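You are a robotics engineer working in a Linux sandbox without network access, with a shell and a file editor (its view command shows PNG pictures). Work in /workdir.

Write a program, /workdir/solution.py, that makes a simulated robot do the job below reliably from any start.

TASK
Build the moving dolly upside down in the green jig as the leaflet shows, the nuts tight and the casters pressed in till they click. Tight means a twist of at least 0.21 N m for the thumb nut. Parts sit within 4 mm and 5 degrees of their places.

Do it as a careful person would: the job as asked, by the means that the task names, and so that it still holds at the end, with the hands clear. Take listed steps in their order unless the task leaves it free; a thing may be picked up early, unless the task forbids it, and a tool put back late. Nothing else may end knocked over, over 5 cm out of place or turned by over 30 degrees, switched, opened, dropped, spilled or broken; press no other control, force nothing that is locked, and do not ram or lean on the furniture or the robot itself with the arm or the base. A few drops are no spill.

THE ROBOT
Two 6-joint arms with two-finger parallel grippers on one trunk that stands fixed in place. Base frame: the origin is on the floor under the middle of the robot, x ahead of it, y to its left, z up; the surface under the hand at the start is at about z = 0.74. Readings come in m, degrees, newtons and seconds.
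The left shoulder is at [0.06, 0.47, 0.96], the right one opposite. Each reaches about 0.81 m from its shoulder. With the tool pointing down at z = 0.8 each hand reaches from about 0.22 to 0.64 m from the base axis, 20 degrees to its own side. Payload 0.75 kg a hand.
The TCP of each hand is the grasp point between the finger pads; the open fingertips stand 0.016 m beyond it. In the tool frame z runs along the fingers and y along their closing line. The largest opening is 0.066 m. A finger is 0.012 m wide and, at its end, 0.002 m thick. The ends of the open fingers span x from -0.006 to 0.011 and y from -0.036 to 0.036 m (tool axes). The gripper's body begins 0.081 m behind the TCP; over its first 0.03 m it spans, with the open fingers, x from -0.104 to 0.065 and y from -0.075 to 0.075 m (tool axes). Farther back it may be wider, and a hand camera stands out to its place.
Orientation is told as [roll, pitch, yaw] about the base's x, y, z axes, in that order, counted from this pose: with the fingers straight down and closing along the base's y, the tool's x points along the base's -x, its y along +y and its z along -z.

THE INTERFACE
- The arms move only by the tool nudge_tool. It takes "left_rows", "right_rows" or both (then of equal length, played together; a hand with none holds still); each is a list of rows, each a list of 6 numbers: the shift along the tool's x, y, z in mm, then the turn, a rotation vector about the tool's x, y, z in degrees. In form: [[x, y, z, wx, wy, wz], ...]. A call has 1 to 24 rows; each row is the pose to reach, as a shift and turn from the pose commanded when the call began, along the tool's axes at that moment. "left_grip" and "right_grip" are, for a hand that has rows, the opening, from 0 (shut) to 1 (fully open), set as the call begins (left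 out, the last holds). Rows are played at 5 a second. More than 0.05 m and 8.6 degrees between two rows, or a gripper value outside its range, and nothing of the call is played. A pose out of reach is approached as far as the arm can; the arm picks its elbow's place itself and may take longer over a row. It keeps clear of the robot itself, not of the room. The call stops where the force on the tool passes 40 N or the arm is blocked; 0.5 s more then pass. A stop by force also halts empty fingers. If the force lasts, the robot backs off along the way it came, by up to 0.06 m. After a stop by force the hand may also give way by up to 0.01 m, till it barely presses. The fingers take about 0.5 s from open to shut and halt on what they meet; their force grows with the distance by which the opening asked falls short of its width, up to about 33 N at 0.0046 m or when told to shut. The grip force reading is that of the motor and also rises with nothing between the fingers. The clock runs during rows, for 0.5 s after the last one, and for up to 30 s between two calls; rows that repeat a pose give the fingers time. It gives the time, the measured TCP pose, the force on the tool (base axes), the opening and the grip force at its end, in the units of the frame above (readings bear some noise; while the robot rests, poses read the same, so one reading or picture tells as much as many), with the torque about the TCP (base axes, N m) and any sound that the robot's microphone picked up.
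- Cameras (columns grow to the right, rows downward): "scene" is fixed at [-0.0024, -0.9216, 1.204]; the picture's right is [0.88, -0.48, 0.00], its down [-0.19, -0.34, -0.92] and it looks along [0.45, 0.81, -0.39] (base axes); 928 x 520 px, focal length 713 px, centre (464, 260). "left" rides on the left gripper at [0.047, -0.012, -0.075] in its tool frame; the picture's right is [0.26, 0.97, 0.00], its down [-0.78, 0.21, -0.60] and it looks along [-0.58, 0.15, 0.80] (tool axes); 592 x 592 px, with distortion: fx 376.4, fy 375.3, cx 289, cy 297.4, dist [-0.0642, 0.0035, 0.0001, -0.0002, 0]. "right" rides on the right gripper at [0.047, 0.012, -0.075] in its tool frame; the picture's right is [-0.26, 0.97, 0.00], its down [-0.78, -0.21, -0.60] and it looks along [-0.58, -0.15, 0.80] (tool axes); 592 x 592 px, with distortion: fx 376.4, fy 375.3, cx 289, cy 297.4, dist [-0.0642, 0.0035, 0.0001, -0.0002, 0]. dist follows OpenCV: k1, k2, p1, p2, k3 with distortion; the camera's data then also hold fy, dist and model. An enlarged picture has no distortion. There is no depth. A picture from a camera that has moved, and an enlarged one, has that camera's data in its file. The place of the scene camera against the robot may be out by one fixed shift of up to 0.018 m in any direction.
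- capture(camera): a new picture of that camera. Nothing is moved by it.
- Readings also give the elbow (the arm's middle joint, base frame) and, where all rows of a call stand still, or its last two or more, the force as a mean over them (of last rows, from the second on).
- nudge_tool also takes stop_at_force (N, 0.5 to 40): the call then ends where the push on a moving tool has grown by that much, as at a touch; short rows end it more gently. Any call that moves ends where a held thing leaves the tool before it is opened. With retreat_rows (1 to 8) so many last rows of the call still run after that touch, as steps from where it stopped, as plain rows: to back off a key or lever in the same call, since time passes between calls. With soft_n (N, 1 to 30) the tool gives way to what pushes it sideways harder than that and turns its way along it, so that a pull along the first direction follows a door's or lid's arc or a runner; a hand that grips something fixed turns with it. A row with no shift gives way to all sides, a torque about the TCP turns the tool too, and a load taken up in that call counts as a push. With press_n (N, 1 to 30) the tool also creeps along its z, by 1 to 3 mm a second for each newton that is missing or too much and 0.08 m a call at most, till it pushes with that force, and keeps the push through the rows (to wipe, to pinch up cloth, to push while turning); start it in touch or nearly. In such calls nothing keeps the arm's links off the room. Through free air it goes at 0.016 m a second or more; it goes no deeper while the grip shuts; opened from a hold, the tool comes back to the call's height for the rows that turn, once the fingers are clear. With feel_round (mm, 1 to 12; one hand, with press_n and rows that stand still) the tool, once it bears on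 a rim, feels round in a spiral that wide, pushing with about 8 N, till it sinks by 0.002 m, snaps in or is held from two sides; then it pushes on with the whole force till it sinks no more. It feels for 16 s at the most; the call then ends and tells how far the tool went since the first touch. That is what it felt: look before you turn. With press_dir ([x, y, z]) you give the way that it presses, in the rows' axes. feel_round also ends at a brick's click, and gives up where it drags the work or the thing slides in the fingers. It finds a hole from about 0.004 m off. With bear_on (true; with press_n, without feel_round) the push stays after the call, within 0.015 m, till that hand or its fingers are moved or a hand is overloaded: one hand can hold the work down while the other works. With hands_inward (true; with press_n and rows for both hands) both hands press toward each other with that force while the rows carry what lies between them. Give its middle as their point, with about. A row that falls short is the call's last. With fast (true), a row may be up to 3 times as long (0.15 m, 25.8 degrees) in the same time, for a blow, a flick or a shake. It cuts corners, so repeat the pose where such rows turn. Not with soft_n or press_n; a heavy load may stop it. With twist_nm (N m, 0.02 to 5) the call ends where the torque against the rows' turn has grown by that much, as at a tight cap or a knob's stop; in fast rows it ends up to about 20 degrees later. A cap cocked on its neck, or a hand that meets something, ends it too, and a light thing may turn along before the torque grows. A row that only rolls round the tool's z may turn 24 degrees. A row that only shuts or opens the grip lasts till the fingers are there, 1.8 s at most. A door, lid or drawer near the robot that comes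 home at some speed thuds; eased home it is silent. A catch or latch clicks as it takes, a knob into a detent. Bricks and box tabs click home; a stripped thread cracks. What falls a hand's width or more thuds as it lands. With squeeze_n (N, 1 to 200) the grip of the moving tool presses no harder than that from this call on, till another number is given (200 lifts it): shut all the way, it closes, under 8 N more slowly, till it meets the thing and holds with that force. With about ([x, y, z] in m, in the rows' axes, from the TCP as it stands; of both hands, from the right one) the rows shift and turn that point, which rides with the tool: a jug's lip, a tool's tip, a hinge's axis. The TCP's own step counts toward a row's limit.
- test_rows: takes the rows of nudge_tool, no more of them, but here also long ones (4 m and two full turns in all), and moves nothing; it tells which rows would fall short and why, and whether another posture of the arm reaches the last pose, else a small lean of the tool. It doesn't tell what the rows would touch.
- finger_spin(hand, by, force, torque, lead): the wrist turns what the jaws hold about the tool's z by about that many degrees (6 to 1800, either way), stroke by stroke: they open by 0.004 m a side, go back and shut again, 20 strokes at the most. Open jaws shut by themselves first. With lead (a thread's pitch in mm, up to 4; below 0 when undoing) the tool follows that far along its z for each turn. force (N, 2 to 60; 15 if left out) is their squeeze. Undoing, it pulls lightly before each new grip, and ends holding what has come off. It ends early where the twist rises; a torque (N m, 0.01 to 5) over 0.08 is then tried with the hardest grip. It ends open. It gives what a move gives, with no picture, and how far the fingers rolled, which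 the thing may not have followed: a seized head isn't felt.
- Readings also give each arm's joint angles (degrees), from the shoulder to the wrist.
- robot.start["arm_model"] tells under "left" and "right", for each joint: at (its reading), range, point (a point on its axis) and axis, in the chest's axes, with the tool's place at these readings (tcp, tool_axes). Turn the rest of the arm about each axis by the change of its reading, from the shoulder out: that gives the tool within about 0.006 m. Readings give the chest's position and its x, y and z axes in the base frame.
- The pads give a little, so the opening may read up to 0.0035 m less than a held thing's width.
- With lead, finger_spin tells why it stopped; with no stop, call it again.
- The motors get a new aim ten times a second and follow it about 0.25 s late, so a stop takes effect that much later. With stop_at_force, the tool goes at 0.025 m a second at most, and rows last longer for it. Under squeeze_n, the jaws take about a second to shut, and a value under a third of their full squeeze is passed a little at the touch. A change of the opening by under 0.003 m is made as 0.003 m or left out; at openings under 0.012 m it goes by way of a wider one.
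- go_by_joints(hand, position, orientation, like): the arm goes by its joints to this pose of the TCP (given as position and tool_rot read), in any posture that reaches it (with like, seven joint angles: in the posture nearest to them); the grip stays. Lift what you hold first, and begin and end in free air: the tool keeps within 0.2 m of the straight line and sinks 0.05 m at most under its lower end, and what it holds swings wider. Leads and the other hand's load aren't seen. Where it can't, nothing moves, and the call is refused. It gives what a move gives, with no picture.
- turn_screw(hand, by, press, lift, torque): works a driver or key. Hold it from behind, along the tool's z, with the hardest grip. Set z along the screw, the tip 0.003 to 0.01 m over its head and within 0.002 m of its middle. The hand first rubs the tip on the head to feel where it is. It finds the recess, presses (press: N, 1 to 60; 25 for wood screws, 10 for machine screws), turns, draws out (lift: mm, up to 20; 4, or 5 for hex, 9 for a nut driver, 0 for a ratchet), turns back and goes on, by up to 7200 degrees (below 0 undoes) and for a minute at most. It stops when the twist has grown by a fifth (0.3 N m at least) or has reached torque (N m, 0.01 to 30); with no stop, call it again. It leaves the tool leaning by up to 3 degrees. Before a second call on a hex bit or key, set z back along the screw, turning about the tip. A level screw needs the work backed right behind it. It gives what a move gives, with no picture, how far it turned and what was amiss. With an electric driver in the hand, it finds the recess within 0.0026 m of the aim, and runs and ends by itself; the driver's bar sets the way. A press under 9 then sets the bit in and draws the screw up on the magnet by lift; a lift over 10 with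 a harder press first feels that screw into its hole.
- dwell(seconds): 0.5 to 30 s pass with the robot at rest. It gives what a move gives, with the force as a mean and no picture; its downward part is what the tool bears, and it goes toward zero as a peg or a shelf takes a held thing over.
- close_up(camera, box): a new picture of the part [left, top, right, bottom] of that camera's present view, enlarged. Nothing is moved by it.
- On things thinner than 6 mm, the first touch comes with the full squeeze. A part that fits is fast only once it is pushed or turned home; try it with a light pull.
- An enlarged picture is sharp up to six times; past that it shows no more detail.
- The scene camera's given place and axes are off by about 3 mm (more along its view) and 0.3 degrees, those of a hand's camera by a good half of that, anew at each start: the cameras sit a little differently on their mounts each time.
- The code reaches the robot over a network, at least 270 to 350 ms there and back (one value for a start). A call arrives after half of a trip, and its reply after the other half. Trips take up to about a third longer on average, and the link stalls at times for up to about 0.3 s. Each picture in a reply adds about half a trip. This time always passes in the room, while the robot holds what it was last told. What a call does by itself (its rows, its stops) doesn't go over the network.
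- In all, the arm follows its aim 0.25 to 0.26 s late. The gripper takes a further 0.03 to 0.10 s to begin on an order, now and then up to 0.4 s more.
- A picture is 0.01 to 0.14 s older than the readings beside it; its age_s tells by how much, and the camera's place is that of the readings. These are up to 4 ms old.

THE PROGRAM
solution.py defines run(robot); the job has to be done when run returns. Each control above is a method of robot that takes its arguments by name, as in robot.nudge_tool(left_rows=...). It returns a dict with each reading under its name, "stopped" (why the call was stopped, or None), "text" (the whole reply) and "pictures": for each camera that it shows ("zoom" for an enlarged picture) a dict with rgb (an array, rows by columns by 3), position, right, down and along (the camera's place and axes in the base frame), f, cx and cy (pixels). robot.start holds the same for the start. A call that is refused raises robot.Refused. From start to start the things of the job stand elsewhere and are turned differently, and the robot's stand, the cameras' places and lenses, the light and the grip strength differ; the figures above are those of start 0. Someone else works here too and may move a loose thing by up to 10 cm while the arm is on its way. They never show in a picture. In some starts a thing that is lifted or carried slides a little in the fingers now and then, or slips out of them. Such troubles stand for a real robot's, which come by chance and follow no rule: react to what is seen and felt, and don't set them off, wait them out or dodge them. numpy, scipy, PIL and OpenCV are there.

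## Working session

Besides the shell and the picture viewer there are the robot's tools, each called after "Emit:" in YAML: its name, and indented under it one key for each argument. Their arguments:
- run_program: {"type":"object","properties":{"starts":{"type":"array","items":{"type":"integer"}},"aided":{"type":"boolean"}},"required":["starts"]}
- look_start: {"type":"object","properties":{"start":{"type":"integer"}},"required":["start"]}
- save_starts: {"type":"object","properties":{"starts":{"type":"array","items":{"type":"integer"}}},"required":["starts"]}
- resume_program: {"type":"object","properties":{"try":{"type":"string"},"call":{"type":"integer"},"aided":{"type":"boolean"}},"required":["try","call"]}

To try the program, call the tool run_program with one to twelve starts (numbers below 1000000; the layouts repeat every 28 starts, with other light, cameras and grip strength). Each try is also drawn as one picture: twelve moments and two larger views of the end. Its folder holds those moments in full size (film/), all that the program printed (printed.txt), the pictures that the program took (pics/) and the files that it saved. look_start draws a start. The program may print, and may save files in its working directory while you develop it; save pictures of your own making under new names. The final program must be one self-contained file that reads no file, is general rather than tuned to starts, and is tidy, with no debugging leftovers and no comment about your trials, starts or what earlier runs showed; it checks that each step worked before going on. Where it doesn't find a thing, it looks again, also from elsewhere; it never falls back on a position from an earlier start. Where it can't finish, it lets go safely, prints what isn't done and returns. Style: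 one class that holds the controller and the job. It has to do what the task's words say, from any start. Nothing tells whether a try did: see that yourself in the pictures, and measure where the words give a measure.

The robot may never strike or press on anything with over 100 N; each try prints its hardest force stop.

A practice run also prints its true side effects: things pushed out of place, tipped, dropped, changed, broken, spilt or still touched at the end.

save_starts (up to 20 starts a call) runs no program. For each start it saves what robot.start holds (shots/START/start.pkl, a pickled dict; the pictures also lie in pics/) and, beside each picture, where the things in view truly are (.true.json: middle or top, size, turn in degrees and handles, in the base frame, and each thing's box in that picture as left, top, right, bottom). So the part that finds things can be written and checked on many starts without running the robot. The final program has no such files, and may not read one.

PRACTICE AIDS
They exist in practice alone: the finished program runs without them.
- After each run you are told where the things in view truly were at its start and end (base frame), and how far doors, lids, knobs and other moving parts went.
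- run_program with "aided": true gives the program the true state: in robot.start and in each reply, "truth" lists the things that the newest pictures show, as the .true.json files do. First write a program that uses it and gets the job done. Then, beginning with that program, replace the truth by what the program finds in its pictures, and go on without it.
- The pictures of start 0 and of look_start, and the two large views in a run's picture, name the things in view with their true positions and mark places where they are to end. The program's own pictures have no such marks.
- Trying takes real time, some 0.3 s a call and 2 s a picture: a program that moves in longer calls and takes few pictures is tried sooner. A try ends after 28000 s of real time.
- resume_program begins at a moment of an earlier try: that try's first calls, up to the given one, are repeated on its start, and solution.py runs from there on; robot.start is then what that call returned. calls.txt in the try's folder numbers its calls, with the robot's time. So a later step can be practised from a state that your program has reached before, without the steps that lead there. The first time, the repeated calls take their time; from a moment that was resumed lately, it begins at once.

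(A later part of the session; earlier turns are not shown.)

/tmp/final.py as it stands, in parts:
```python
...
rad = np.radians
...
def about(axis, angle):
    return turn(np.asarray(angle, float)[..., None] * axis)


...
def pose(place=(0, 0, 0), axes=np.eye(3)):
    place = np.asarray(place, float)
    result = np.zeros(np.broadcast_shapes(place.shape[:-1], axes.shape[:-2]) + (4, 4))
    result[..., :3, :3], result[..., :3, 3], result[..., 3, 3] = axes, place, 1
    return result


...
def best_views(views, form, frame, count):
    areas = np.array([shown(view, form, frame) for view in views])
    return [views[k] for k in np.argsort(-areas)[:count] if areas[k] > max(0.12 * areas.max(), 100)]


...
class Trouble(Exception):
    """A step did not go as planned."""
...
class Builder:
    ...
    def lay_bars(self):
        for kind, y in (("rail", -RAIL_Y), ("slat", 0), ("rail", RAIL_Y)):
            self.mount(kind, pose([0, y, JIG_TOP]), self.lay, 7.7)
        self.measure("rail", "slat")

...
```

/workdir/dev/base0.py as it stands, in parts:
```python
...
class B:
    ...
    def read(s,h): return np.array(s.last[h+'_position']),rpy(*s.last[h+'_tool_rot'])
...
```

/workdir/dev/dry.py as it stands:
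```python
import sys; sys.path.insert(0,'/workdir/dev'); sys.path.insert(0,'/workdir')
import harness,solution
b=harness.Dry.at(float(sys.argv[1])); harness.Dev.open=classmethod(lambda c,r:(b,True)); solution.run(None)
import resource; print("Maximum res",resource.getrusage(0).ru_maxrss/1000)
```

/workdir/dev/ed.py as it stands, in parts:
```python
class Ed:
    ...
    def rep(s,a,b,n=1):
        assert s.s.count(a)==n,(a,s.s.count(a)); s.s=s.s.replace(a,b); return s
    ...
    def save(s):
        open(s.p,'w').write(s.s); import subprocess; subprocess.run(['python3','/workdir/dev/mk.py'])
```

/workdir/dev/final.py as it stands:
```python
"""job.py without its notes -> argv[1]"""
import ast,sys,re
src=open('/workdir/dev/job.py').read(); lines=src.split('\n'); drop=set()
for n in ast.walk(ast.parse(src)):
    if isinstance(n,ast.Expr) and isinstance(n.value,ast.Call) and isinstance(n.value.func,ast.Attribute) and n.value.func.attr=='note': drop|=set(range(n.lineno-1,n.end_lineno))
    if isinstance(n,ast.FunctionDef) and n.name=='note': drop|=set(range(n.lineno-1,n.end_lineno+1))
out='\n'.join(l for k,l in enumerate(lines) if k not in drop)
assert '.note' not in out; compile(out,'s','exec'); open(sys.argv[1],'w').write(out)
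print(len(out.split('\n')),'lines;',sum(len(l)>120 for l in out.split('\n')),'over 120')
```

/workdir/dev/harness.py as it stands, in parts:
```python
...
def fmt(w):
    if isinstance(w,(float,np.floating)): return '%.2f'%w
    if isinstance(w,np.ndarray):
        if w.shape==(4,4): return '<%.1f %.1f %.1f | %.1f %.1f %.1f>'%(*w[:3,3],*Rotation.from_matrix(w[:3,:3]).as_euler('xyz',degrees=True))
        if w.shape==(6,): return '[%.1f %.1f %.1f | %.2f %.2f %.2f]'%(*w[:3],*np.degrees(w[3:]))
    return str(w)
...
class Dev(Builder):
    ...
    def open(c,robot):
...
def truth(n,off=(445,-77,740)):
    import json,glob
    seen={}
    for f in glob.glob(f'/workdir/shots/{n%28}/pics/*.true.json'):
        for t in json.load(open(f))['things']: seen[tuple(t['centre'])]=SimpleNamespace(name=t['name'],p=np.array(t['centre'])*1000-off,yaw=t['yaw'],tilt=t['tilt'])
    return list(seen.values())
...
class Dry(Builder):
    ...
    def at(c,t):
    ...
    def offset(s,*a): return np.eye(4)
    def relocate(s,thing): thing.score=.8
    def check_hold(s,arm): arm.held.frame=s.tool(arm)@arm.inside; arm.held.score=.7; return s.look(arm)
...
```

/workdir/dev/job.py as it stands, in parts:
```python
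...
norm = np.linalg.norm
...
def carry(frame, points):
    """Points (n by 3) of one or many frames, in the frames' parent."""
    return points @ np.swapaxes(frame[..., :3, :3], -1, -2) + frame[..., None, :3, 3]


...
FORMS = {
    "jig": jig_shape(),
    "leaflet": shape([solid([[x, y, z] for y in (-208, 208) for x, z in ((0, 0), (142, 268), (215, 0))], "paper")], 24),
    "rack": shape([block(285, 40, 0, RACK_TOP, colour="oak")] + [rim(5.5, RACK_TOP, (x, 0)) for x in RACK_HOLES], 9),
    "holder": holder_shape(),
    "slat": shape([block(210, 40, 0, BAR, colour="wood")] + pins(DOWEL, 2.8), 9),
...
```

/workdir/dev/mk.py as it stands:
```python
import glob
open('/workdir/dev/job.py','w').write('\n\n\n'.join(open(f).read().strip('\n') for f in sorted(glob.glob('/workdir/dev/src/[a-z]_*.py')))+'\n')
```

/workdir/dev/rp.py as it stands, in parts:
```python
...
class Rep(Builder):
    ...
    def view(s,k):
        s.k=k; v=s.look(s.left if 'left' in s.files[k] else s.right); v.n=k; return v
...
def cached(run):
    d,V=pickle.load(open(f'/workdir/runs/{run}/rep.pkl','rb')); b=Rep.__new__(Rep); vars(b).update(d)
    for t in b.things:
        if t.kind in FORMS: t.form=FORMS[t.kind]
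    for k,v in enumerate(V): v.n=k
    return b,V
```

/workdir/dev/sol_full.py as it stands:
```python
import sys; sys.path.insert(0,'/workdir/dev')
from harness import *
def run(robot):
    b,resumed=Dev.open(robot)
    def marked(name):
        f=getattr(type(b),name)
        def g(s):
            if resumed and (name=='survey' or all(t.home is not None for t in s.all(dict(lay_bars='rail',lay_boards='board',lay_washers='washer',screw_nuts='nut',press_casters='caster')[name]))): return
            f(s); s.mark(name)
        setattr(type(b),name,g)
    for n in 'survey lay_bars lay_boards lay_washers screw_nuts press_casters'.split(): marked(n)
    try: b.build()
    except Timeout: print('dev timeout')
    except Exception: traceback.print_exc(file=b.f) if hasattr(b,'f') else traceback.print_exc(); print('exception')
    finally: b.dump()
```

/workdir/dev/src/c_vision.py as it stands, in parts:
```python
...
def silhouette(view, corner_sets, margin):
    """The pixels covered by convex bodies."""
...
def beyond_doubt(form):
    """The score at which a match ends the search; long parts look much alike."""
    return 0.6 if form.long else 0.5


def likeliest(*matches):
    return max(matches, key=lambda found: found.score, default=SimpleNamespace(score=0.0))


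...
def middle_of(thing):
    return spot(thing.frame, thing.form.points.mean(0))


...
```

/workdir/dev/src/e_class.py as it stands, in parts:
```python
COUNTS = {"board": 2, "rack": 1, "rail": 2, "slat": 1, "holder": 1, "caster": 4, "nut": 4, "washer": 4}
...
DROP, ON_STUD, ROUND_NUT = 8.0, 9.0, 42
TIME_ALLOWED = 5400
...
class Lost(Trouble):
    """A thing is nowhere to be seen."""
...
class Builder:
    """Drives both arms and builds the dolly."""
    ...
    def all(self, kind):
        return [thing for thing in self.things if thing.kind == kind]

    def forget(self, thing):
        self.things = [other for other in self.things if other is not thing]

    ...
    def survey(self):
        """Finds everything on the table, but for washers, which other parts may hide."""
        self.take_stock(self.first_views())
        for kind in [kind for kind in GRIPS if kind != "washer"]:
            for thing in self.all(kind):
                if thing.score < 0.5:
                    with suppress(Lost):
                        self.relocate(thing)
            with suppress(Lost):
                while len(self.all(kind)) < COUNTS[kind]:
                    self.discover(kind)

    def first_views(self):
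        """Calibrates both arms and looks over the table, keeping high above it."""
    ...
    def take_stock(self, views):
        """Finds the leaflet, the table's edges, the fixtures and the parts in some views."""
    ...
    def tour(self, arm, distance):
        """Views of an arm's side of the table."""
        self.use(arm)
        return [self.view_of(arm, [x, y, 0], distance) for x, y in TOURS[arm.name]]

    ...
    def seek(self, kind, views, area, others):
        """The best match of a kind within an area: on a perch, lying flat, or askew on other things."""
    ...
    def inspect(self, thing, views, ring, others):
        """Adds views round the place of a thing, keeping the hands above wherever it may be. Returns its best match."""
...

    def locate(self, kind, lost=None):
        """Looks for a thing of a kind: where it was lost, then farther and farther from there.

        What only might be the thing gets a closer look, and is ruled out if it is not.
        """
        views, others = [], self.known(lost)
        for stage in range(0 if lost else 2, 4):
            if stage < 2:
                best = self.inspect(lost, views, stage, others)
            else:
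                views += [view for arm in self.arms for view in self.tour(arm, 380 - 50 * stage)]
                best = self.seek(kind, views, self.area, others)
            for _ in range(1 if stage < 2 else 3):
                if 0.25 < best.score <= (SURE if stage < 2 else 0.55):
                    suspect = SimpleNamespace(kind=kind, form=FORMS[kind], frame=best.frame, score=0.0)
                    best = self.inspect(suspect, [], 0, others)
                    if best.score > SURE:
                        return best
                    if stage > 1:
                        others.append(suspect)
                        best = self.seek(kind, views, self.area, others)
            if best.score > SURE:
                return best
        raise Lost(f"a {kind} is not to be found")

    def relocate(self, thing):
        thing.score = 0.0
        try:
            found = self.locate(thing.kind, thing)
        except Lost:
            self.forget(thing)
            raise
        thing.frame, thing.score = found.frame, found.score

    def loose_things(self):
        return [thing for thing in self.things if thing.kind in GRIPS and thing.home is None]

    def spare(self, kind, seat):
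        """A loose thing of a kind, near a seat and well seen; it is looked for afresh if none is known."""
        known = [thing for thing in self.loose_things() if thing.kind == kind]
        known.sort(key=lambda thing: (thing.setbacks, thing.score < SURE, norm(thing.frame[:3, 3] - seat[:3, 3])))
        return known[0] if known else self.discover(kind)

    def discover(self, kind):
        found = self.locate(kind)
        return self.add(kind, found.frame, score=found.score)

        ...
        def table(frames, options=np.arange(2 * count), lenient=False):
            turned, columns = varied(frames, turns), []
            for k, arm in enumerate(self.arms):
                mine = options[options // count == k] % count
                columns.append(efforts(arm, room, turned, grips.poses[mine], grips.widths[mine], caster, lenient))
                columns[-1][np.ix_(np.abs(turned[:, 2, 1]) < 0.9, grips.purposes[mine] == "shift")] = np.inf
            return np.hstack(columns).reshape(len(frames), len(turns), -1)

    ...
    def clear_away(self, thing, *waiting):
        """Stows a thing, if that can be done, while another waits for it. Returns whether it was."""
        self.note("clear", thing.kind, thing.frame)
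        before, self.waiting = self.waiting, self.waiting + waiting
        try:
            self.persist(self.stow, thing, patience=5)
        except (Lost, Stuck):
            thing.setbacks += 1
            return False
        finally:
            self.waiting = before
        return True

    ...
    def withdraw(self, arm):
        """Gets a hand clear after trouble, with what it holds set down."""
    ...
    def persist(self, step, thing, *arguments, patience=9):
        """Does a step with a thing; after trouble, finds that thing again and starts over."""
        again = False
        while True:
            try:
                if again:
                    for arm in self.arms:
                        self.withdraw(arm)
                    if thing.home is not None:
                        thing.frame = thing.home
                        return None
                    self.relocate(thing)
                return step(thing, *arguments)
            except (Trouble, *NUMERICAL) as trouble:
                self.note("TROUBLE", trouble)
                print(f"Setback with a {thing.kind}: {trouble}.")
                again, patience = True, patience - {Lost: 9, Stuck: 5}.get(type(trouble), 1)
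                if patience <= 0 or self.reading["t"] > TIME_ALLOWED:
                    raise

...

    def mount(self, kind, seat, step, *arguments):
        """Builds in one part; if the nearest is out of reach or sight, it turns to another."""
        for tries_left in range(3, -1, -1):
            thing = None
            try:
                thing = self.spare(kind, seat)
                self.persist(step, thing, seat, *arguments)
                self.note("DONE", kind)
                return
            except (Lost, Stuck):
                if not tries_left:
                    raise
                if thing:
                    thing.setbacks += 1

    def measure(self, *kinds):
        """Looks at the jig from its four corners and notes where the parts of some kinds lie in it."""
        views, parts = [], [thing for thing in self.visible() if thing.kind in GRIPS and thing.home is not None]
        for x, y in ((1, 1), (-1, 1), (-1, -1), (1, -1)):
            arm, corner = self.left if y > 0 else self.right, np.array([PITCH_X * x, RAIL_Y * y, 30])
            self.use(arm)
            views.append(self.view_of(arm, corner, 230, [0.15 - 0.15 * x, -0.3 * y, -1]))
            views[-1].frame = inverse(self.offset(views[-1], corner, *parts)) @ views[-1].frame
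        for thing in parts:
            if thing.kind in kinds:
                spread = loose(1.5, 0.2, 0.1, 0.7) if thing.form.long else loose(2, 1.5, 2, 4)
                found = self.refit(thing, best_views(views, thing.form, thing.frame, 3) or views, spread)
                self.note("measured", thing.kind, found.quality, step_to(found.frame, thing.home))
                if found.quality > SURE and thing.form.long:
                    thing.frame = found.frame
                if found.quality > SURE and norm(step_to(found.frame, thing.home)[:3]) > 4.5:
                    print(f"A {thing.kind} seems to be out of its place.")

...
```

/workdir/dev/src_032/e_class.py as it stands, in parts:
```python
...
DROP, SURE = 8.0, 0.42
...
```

```bash
cd /workdir/dev; cat > /tmp/e1.py <<'E'
from ed import Ed
e=Ed('e_class.py')
e.rep('''                    with suppress(Lost):
                        self.relocate(thing)
''','''                    with suppress(Lost):
                        self.relocate(thing, doubtful=True)
''')
s=open('src/e_class.py').read()
old=s[s.index('    def locate('):s.index('        except Lost:\n            self.forget(thing)')]
e.rep(old,'''    def locate(self, kind, lost=None, doubtful=False):
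        """Looks for a thing of a kind: where it was lost, then farther and farther from there.

        What only might be the thing gets a closer look, and is ruled out if it is not.
        A doubtful thing has to show very well in its place, or it is weighed against the whole table.
        """
        views, others, best = [], self.known(lost), likeliest()
        for stage in range(0 if lost else 2, 4):
            if stage < 2:
                found = self.inspect(lost, views, stage, others)
            else:
                views += [view for arm in self.arms for view in self.tour(arm, 380 - 50 * stage)]
                found = self.seek(kind, views, self.area, others)
            for _ in range(1 if stage < 2 else 3):
                if 0.25 < found.score <= (SURE if stage < 2 else 0.55):
                    suspect = SimpleNamespace(kind=kind, form=FORMS[kind], frame=found.frame, score=0.0)
                    found = self.inspect(suspect, [], 0, others)
                    if found.score > SURE:
                        break
                    if stage > 1:
                        others.append(suspect)
                        found = self.seek(kind, views, self.area, others)
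            best = likeliest(best, found)
            if best.score > (beyond_doubt(FORMS[kind]) if doubtful and stage < 2 else SURE):
                return best
        raise Lost(f"a {kind} is not to be found")

    def relocate(self, thing, doubtful=False):
        thing.score = 0.0
        try:
            found = self.locate(thing.kind, thing, doubtful)
''')
e.rep('''        known = [thing for thing in self.loose_things() if thing.kind == kind]
        known.sort(key=lambda thing: (thing.setbacks, thing.score < SURE, norm(thing.frame[:3, 3] - seat[:3, 3])))
        return known[0] if known else self.discover(kind)
''','''        def rank(thing):
            away = norm(thing.frame[:2, 3] - seat[:2, 3])
            return away > ON_STUD, thing.setbacks, thing.score < SURE, away

        known = [thing for thing in self.loose_things() if thing.kind == kind]
        return min(known, key=rank) if known else self.discover(kind)
''')
e.rep('''        except (Lost, Stuck):
            thing.setbacks += 1
            return False
''','''        except (Lost, Stuck):
            return False
''')
e.rep('''                    self.relocate(thing)
                return step(thing, *arguments)
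''','''                    self.relocate(thing, doubtful=thing.setbacks > 1)
                return step(thing, *arguments)
''')
e.rep('''                again, patience = True, patience''','''                thing.setbacks += 1
                again, patience = True, patience''')
old=s[s.index('    def mount(self'):s.index('    def measure(')]
e.rep(old,'''    def mount(self, kind, seat, step, *arguments):
        """Builds in one part; if the nearest will not do, it turns to another."""
        for tries_left in range(3, -1, -1):
            try:
                self.persist(step, self.spare(kind, seat), seat, *arguments)
                self.note("DONE", kind)
                return
            except Trouble:
                if not tries_left or self.reading["t"] > TIME_ALLOWED:
                    raise
                for arm in self.arms:
                    self.withdraw(arm)

''')
e.save()
E
PYTHONPATH=. python3 /tmp/e1.py; cd ..; sed -i 's/def relocate(s,thing): thing.score=.8/def relocate(s,thing,doubtful=False): thing.score=.8/' dev/harness.py; python3 dev/mk.py; diff dev/src_041/e_class.py dev/src/e_class.py | head -150
cat > dev/t17.py <<'E'
"""offline stock-taking against the truth"""
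import sys; sys.path.insert(0,'/workdir/dev')
from t5 import *
import rp
class Off(Dry):
    near=Builder.near; refit=Builder.refit
    def note(s,*w): s.out.append(w)
NAMES={'middle slat':'slat','carpeted rail':'rail','long board':'board','washer':'washer','thumb nut':'nut','caster':'caster'}
for run in sys.argv[1:]:
    t0=time.process_time(); n=int(run.split('start')[1])
    if os.path.exists(f'runs/{run}/arms.pkl'):
        V=views(run,30); V=V[:17]+V[17:21]+V[25:30] if len(V)==30 else V
        b=Off.at(131.4); b.out=[]; b.things=[t for t in b.things if t.kind in('jig','neighbour','pedestal')]
        def mv(arm,view): view.backdrop=silhouette(view,[carry(t.frame,t.form.corners) for t in b.all('leaflet')],0)
        b.mount_view=mv
    else:
        b=rp.Rep(run); b.out=[]; b.note=lambda *w:b.out.append(w); V=b.first_views()
    b.take_stock(V)
    T=truth(n); bad=[]
    for t in T:
        k=NAMES.get(t.name)
        if k:
            d=min([norm(middle_of(x)[:2]-t.p[:2]) for x in b.all(k)],default=999)
            if d>(20 if k=='caster' else 5): bad.append('%s@%.0f,%.0f off %.0f'%(k,*t.p[:2],d))
    print(run,*['%s '%k[:4]+','.join('%.0f'%(100*t.score) for t in b.all(k)) for k in COUNTS],'cpu %.0f'%(time.process_time()-t0),'BAD' if bad else '',*bad,flush=True)
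E
(python3 dev/t17.py $(ls runs | grep '^042') > /tmp/r1.txt 2>&1; python3 dev/t17.py $(ls runs | grep '^035') >> /tmp/r1.txt 2>&1) & python3 dev/t17.py $(ls runs | grep '^041\|^039') > /tmp/r2.txt 2>&1; wait; cat /tmp/r1.txt /tmp/r2.txt
```

```text
35c35
< NUMERICAL = (ValueError, IndexError, np.linalg.LinAlgError)
---
> NUMERICAL = (ValueError, IndexError, ArithmeticError, np.linalg.LinAlgError, cv2.error)
354c354
<                         self.relocate(thing)
---
>                         self.relocate(thing, doubtful=True)
484c484
<     def locate(self, kind, lost=None):
---
>     def locate(self, kind, lost=None, doubtful=False):
487a488
>         A doubtful thing has to show very well in its place, or it is weighed against the whole table.
489c490
<         views, others = [], self.known(lost)
---
>         views, others, best = [], self.known(lost), likeliest()
492c493
<                 best = self.inspect(lost, views, stage, others)
---
>                 found = self.inspect(lost, views, stage, others)
495c496
<                 best = self.seek(kind, views, self.area, others)
---
>                 found = self.seek(kind, views, self.area, others)
497,501c498,502
<                 if 0.25 < best.score <= (SURE if stage < 2 else 0.55):
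<                     suspect = SimpleNamespace(kind=kind, form=FORMS[kind], frame=best.frame, score=0.0)
<                     best = self.inspect(suspect, [], 0, others)
<                     if best.score > SURE:
<                         return best
---
>                 if 0.25 < found.score <= (SURE if stage < 2 else 0.55):
>                     suspect = SimpleNamespace(kind=kind, form=FORMS[kind], frame=found.frame, score=0.0)
>                     found = self.inspect(suspect, [], 0, others)
>                     if found.score > SURE:
>                         break
504,505c505,507
<                         best = self.seek(kind, views, self.area, others)
<             if best.score > SURE:
---
>                         found = self.seek(kind, views, self.area, others)
>             best = likeliest(best, found)
>             if best.score > (beyond_doubt(FORMS[kind]) if doubtful and stage < 2 else SURE):
509c511
<     def relocate(self, thing):
---
>     def relocate(self, thing, doubtful=False):
512c514
<             found = self.locate(thing.kind, thing)
---
>             found = self.locate(thing.kind, thing, doubtful)
522a525,528
>         def rank(thing):
>             away = norm(thing.frame[:2, 3] - seat[:2, 3])
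>             return away > ON_STUD, thing.setbacks, thing.score < SURE, away
> 
524,525c530
<         known.sort(key=lambda thing: (thing.setbacks, thing.score < SURE, norm(thing.frame[:3, 3] - seat[:3, 3])))
<         return known[0] if known else self.discover(kind)
---
>         return min(known, key=rank) if known else self.discover(kind)
780d784
<             thing.setbacks += 1
905c909
<                     self.relocate(thing)
---
>                     self.relocate(thing, doubtful=thing.setbacks > 1)
908a913,914
>                 print(f"Setback with a {thing.kind}: {trouble}.")
>                 thing.setbacks += 1
1101c1107
<         """Builds in one part; if the nearest is out of reach or sight, it turns to another."""
---
>         """Builds in one part; if the nearest will not do, it turns to another."""
1103d1108
<             thing = None
1105,1106c1110
<                 thing = self.spare(kind, seat)
<                 self.persist(step, thing, seat, *arguments)
---
>                 self.persist(step, self.spare(kind, seat), seat, *arguments)
1109,1110c1113,1114
<             except (Lost, Stuck):
<                 if not tries_left:
---
>             except Trouble:
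>                 if not tries_left or self.reading["t"] > TIME_ALLOWED:
1112,1113c1116,1117
<                 if thing:
<                     thing.setbacks += 1
---
>                 for arm in self.arms:
>                     self.withdraw(arm)
1180a1185
>             print("The dolly is built.")
042_start53 boar 76,67 rack 73 rail 67,63 slat 72 hold 52 cast 70,70,68,39 nut 74,73,73,71 wash 77,76,75,70 cpu 42 
042_start56 boar 76,74 rack 75 rail 75,64 slat 68 hold 55 cast 72,68,67,45 nut 76,75,74,73 wash 79,77,77,76 cpu 18 
042_start57 boar 80,75 rack 72 rail 67,61 slat 75 hold 55 cast 65,65,63,61 nut 68,67,66,65 wash 78,78,77,73 cpu 15 
042_start59 boar 75,72 rack 67 rail 67,56 slat 72 hold 54 cast 72,66,64,62 nut 71,71,70,68 wash 79,79,78,75 cpu 19 
042_start60 boar 80,74 rack 72 rail 71,60 slat 68 hold 54 cast 72,70,67,55 nut 76,75,74,74 wash 79,78,77,75 cpu 18 
042_start61 boar 75,71 rack 75 rail 70,61 slat 67 hold 57 cast 69,64,63,61 nut 74,73,73,72 wash 77,75,73,67 cpu 20 
042_start63 boar 81,71 rack 73 rail 73,67 slat 74 hold 41 cast 70,70,66,50 nut 74,73,73,71 wash 78,78,76,52 cpu 28 
042_start64 boar 76,70 rack 75 rail 71,58 slat 66 hold 57 cast 71,68,67,66 nut 76,75,75,73 wash 76,75,73,69 cpu 19 
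042_start65 boar 75,70 rack 72 rail 66,56 slat 73 hold 53 cast 69,67,65,62 nut 69,67,67,64 wash 79,79,78,73 cpu 17 
042_start66 boar 75,74 rack 69 rail 69,58 slat 69 hold 35 cast 70,70,69,67 nut 75,73,72,72 wash 79,79,62,68 cpu 26 
042_start67 boar 80,72 rack 69 rail 67,57 slat 69 hold 38 cast 69,67,65,49 nut 73,70,68,66 wash 79,79,79,78 cpu 24 
042_start70 boar 77,69 rack 73 rail 68,65 slat 70 hold 40 cast 72,71,69,69 nut 76,76,74,72 wash 80,77,78,51 cpu 31 
035_start29 boar 78,70 rack 76 rail 75,63 slat 75 hold 57 cast 70,69,69,65 nut 75,75,74,72 wash 79,77,77,74 cpu 13 
035_start31 boar 75,74 rack 66 rail 59,53 slat 68 hold 53 cast 70,64,62,59 nut 70,69,68,68 wash 78,78,77,71 cpu 18 
035_start34 boar 74,71 rack 72 rail 73,66 slat 68 hold 54 cast 72,69,68,64 nut 75,74,74,72 wash 74,73,73,68 cpu 16 
035_start35 boar 80,68 rack 76 rail 71,64 slat 72 hold 36 cast 68,67,66,64 nut 73,73,73,71 wash 78,78,75,61 cpu 33 
035_start36 boar 77,71 rack 74 rail 67,63 slat 69 hold 54 cast 67,63,61,61 nut 69,69,69,67 wash 78,76,75,73 cpu 16 
035_start38 boar 74,74 rack 68 rail 68,53 slat 67 hold 39 cast 69,68,67,66 nut 72,70,70,67 wash 78,77,65,67 cpu 28 
035_start39 boar 80,75 rack 69 rail 68,63 slat 71 hold 36 cast 68,64,63,50 nut 72,72,69,65 wash 79,79,78,78 cpu 16 
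035_start42 boar 78,73 rack 67 rail 67,65 slat 68 hold 41 cast 69,69,68,67 nut 72,70,69,68 wash 79,76,74,46 cpu 40 
035_start43 boar 78,74 rack 68 rail 64,64 slat 74 hold 45 cast 67,67,66,59 nut 72,70,68,67 wash 80,77,71,62 cpu 35 
035_start47 boar 75,74 rack 74 rail 67,67 slat 70 hold 57 cast 69,63,63,50 nut 72,71,71,70 wash 79,78,76,76 cpu 15 
035_start51 boar 74,68 rack 74 rail 70,67 slat 75 hold 58 cast 73,71,68,66 nut 79,73,73,72 wash 80,79,78,78 cpu 16 
035_start52 boar 77,72 rack 67 rail 70,66 slat 70 hold 53 cast 74,68,67,52 nut 77,75,74,73 wash 80,79,78,77 cpu 24 
039_start26 boar 82,69 rack 65 rail 66,60 slat 65 hold 33 cast 65,60,58,46 nut 67,66,64,56 wash 78,76,74,73 cpu 38 
039_start27 boar 75,71 rack 74 rail 70,69 slat 69 hold 56 cast 70,69,62,32 nut 74,73,73,72 wash 79,78,78,77 cpu 37 
039_start28 boar 75,74 rack 67 rail 67,66 slat 72 hold 54 cast 70,64,62,48 nut 72,68,67,65 wash 78,78,77,77 cpu 22 
039_start30 boar 80,71 rack 72 rail 72,68 slat 72 hold 55 cast 72,71,70,70 nut 74,73,72,71 wash 79,79,78,78 cpu 16 
039_start32 boar 78,73 rack 71 rail 70,57 slat 69 hold 50 cast 73,69,69,49 nut 75,75,73,73 wash 78,77,77,74 cpu 17 BAD caster@-160,-467 off 22
039_start33 boar 75,72 rack 68 rail 68,58 slat 70 hold 55 cast 69,62,60,58 nut 73,72,70,70 wash 78,77,75,75 cpu 13 
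039_start37 boar 73,69 rack 72 rail 66,52 slat 72 hold 52 cast 69,67,65,62 nut 69,67,65,64 wash 79,78,77,73 cpu 15 
039_start40 boar 77,76 rack 75 rail 70,69 slat 72 hold 57 cast 72,69,68,65 nut 75,74,74,73 wash 79,77,75,74 cpu 12 
039_start41 boar 72,70 rack 71 rail 68,54 slat 73 hold 54 cast 68,68,67,62 nut 71,69,69,67 wash 79,79,77,75 cpu 13 
039_start44 boar 77,72 rack 71 rail 69,65 slat 74 hold 56 cast 67,66,66,59 nut 73,73,71,70 wash 78,77,75,74 cpu 27 
039_start45 boar 71,68 rack 68 rail 67,54 slat 69 hold 52 cast 68,66,64,41 nut 68,68,67,67 wash 78,78,77,77 cpu 41 
039_start46 boar 78,71 rack 75 rail 69,55 slat 70 hold 55 cast 74,70,69,68 nut 76,76,75,72 wash 79,79,78,77 cpu 13 
041_start48 boar 74,73 rack 68 rail 74,62 slat 64 hold 43 cast 70,69,69,57 nut 74,72,71,70 wash 76,75,73,66 cpu 18 
041_start49 boar 73,69 rack 74 rail 74,59 slat 71 hold 56 cast 72,68,68,67 nut 76,76,75,75 wash 79,79,77,75 cpu 14 
041_start50 boar 76,69 rack 74 rail 70,67 slat 67 hold 53 cast 71,70,68,27 nut 75,72,70,70 wash 78,76,75,75 cpu 36 
041_start54 boar 79,66 rack 68 rail 67,55 slat 70 hold 39 cast 68,65,64,51 nut 75,73,73,71 wash 79,78,77,75 cpu 34 
041_start55 boar 73,70 rack 73 rail 69,68 slat 67 hold 53 cast 67,67,63,62 nut 71,70,70,70 wash 77,73,73,71 cpu 17 
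041_start58 boar 74,69 rack 73 rail 60,60 slat 69 hold 53 cast 67,67,64,63 nut 66,66,65,65 wash 77,77,76,74 cpu 14 
041_start62 boar 77,76 rack 65 rail 60,59 slat 70 hold 51 cast 66,62,61,52 nut 68,65,64,62 wash 78,78,78,73 cpu 16 
041_start68 boar 78,74 rack 73 rail 71,67 slat 73 hold 54 cast 66,64,63,58 nut 68,66,65,65 wash 79,77,76,75 cpu 12 
041_start69 boar 76,75 rack 66 rail 65,61 slat 72 hold 54 cast 65,64,64,59 nut 65,63,63,62 wash 77,77,75,72 cpu 18 
041_start72 boar 79,75 rack 71 rail 66,65 slat 66 hold 51 cast 68,67,63,61 nut 74,72,70,70 wash 77,77,77,74 cpu 16 
041_start73 boar 70,66 rack 71 rail 67,54 slat 68 hold 56 cast 69,68,65,64 nut 72,71,70,68 wash 79,79,78,77 cpu 17 
041_start80 boar 76,70 rack 60 rail 70,63 slat 66 hold 51 cast 70,65,62,48 nut 73,71,70,69 wash 79,79,78,77 cpu 34 
```

```bash
cd /workdir; cp dev/sol_full.py solution.py; python3 dev/dry.py 131.4 2>&1 | grep -c DONE; python3 dev/dry.py 131.4 2>&1 | tail -3
cat > /tmp/c.py <<'E'
# exercise the fallback paths without the robot
import sys; sys.path.insert(0,'/workdir/dev')
from rp import *
b,V=cached('042_start61'); b.loud=True
real=b.all('slat')[0]; real.frame=pose([2.4,-325.8,33.1],about(X,rad(-163.7))); real.score=.43
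b.views_around=lambda c,d,s:best_views(V,FORMS['slat'],pose(c),3)
b.tour=lambda arm,d:[v for v in V if v.arm==arm.name]
b.relocate(real,doubtful=True); print(fmt(real.frame),real.score)
class T(Dry):
    fails=11
    def lay(s,thing,*a):
        s.fails-=1
        if s.fails>0: raise Trouble('test')
        return super().lay(thing,*a)
d=T.at(131.4); d.loud=False; d.lay_bars(); print([(t.kind,t.setbacks,t.home is not None) for t in d.things if t.kind in('rail','slat')])
E
python3 /tmp/c.py | tail -32 | uniq; python3 dev/final.py /workdir/solution.py; cp solution.py dev/clean_043.py; cp -r dev/src dev/src_043; python3 dev/names.py solution.py | grep -v unused
```

```text
17
  1554 c45 MARK press_casters
The dolly is built.
Maximum res 203.056
near rail 0.67 <-40.3 -218.1 -0.6 | -0.3 0.1 3.8>
near caster 0.63 <116.5 -362.2 15.8 | 93.0 1.0 -107.4>
near caster 0.56 <-148.9 -284.6 14.7 | 92.2 -0.2 -48.7>
near nut 0.71 <-148.5 -374.0 6.7 | 0.2 -0.3 -6.2>
near slat 0.00 None
seek slat 0.46 <-39.6 -211.7 26.6 | 6.9 -0.0 3.6>
near slat 0.00 None
seek slat 0.52 <34.5 -314.4 35.0 | 133.2 0.1 0.0>
seek slat 0.67 <181.3 24.4 -0.0 | -0.3 -0.1 89.7>
<181.3 24.4 -0.0 | -0.3 -0.1 89.7> 0.672824856874714
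Setback with a rail: test.
Setback with a rail: the rail was hemmed in.
[('rail', 9, True), ('rail', 9, True), ('slat', 0, True)]
2349 lines; 0 over 120
```

```bash
cd /workdir; diff -q solution.py dev/clean_043.py && echo same; wc -l solution.py; python3 -c "import ast;ast.parse(open('solution.py').read());print('ok')"
```

```text
same
2348 solution.py
ok
```

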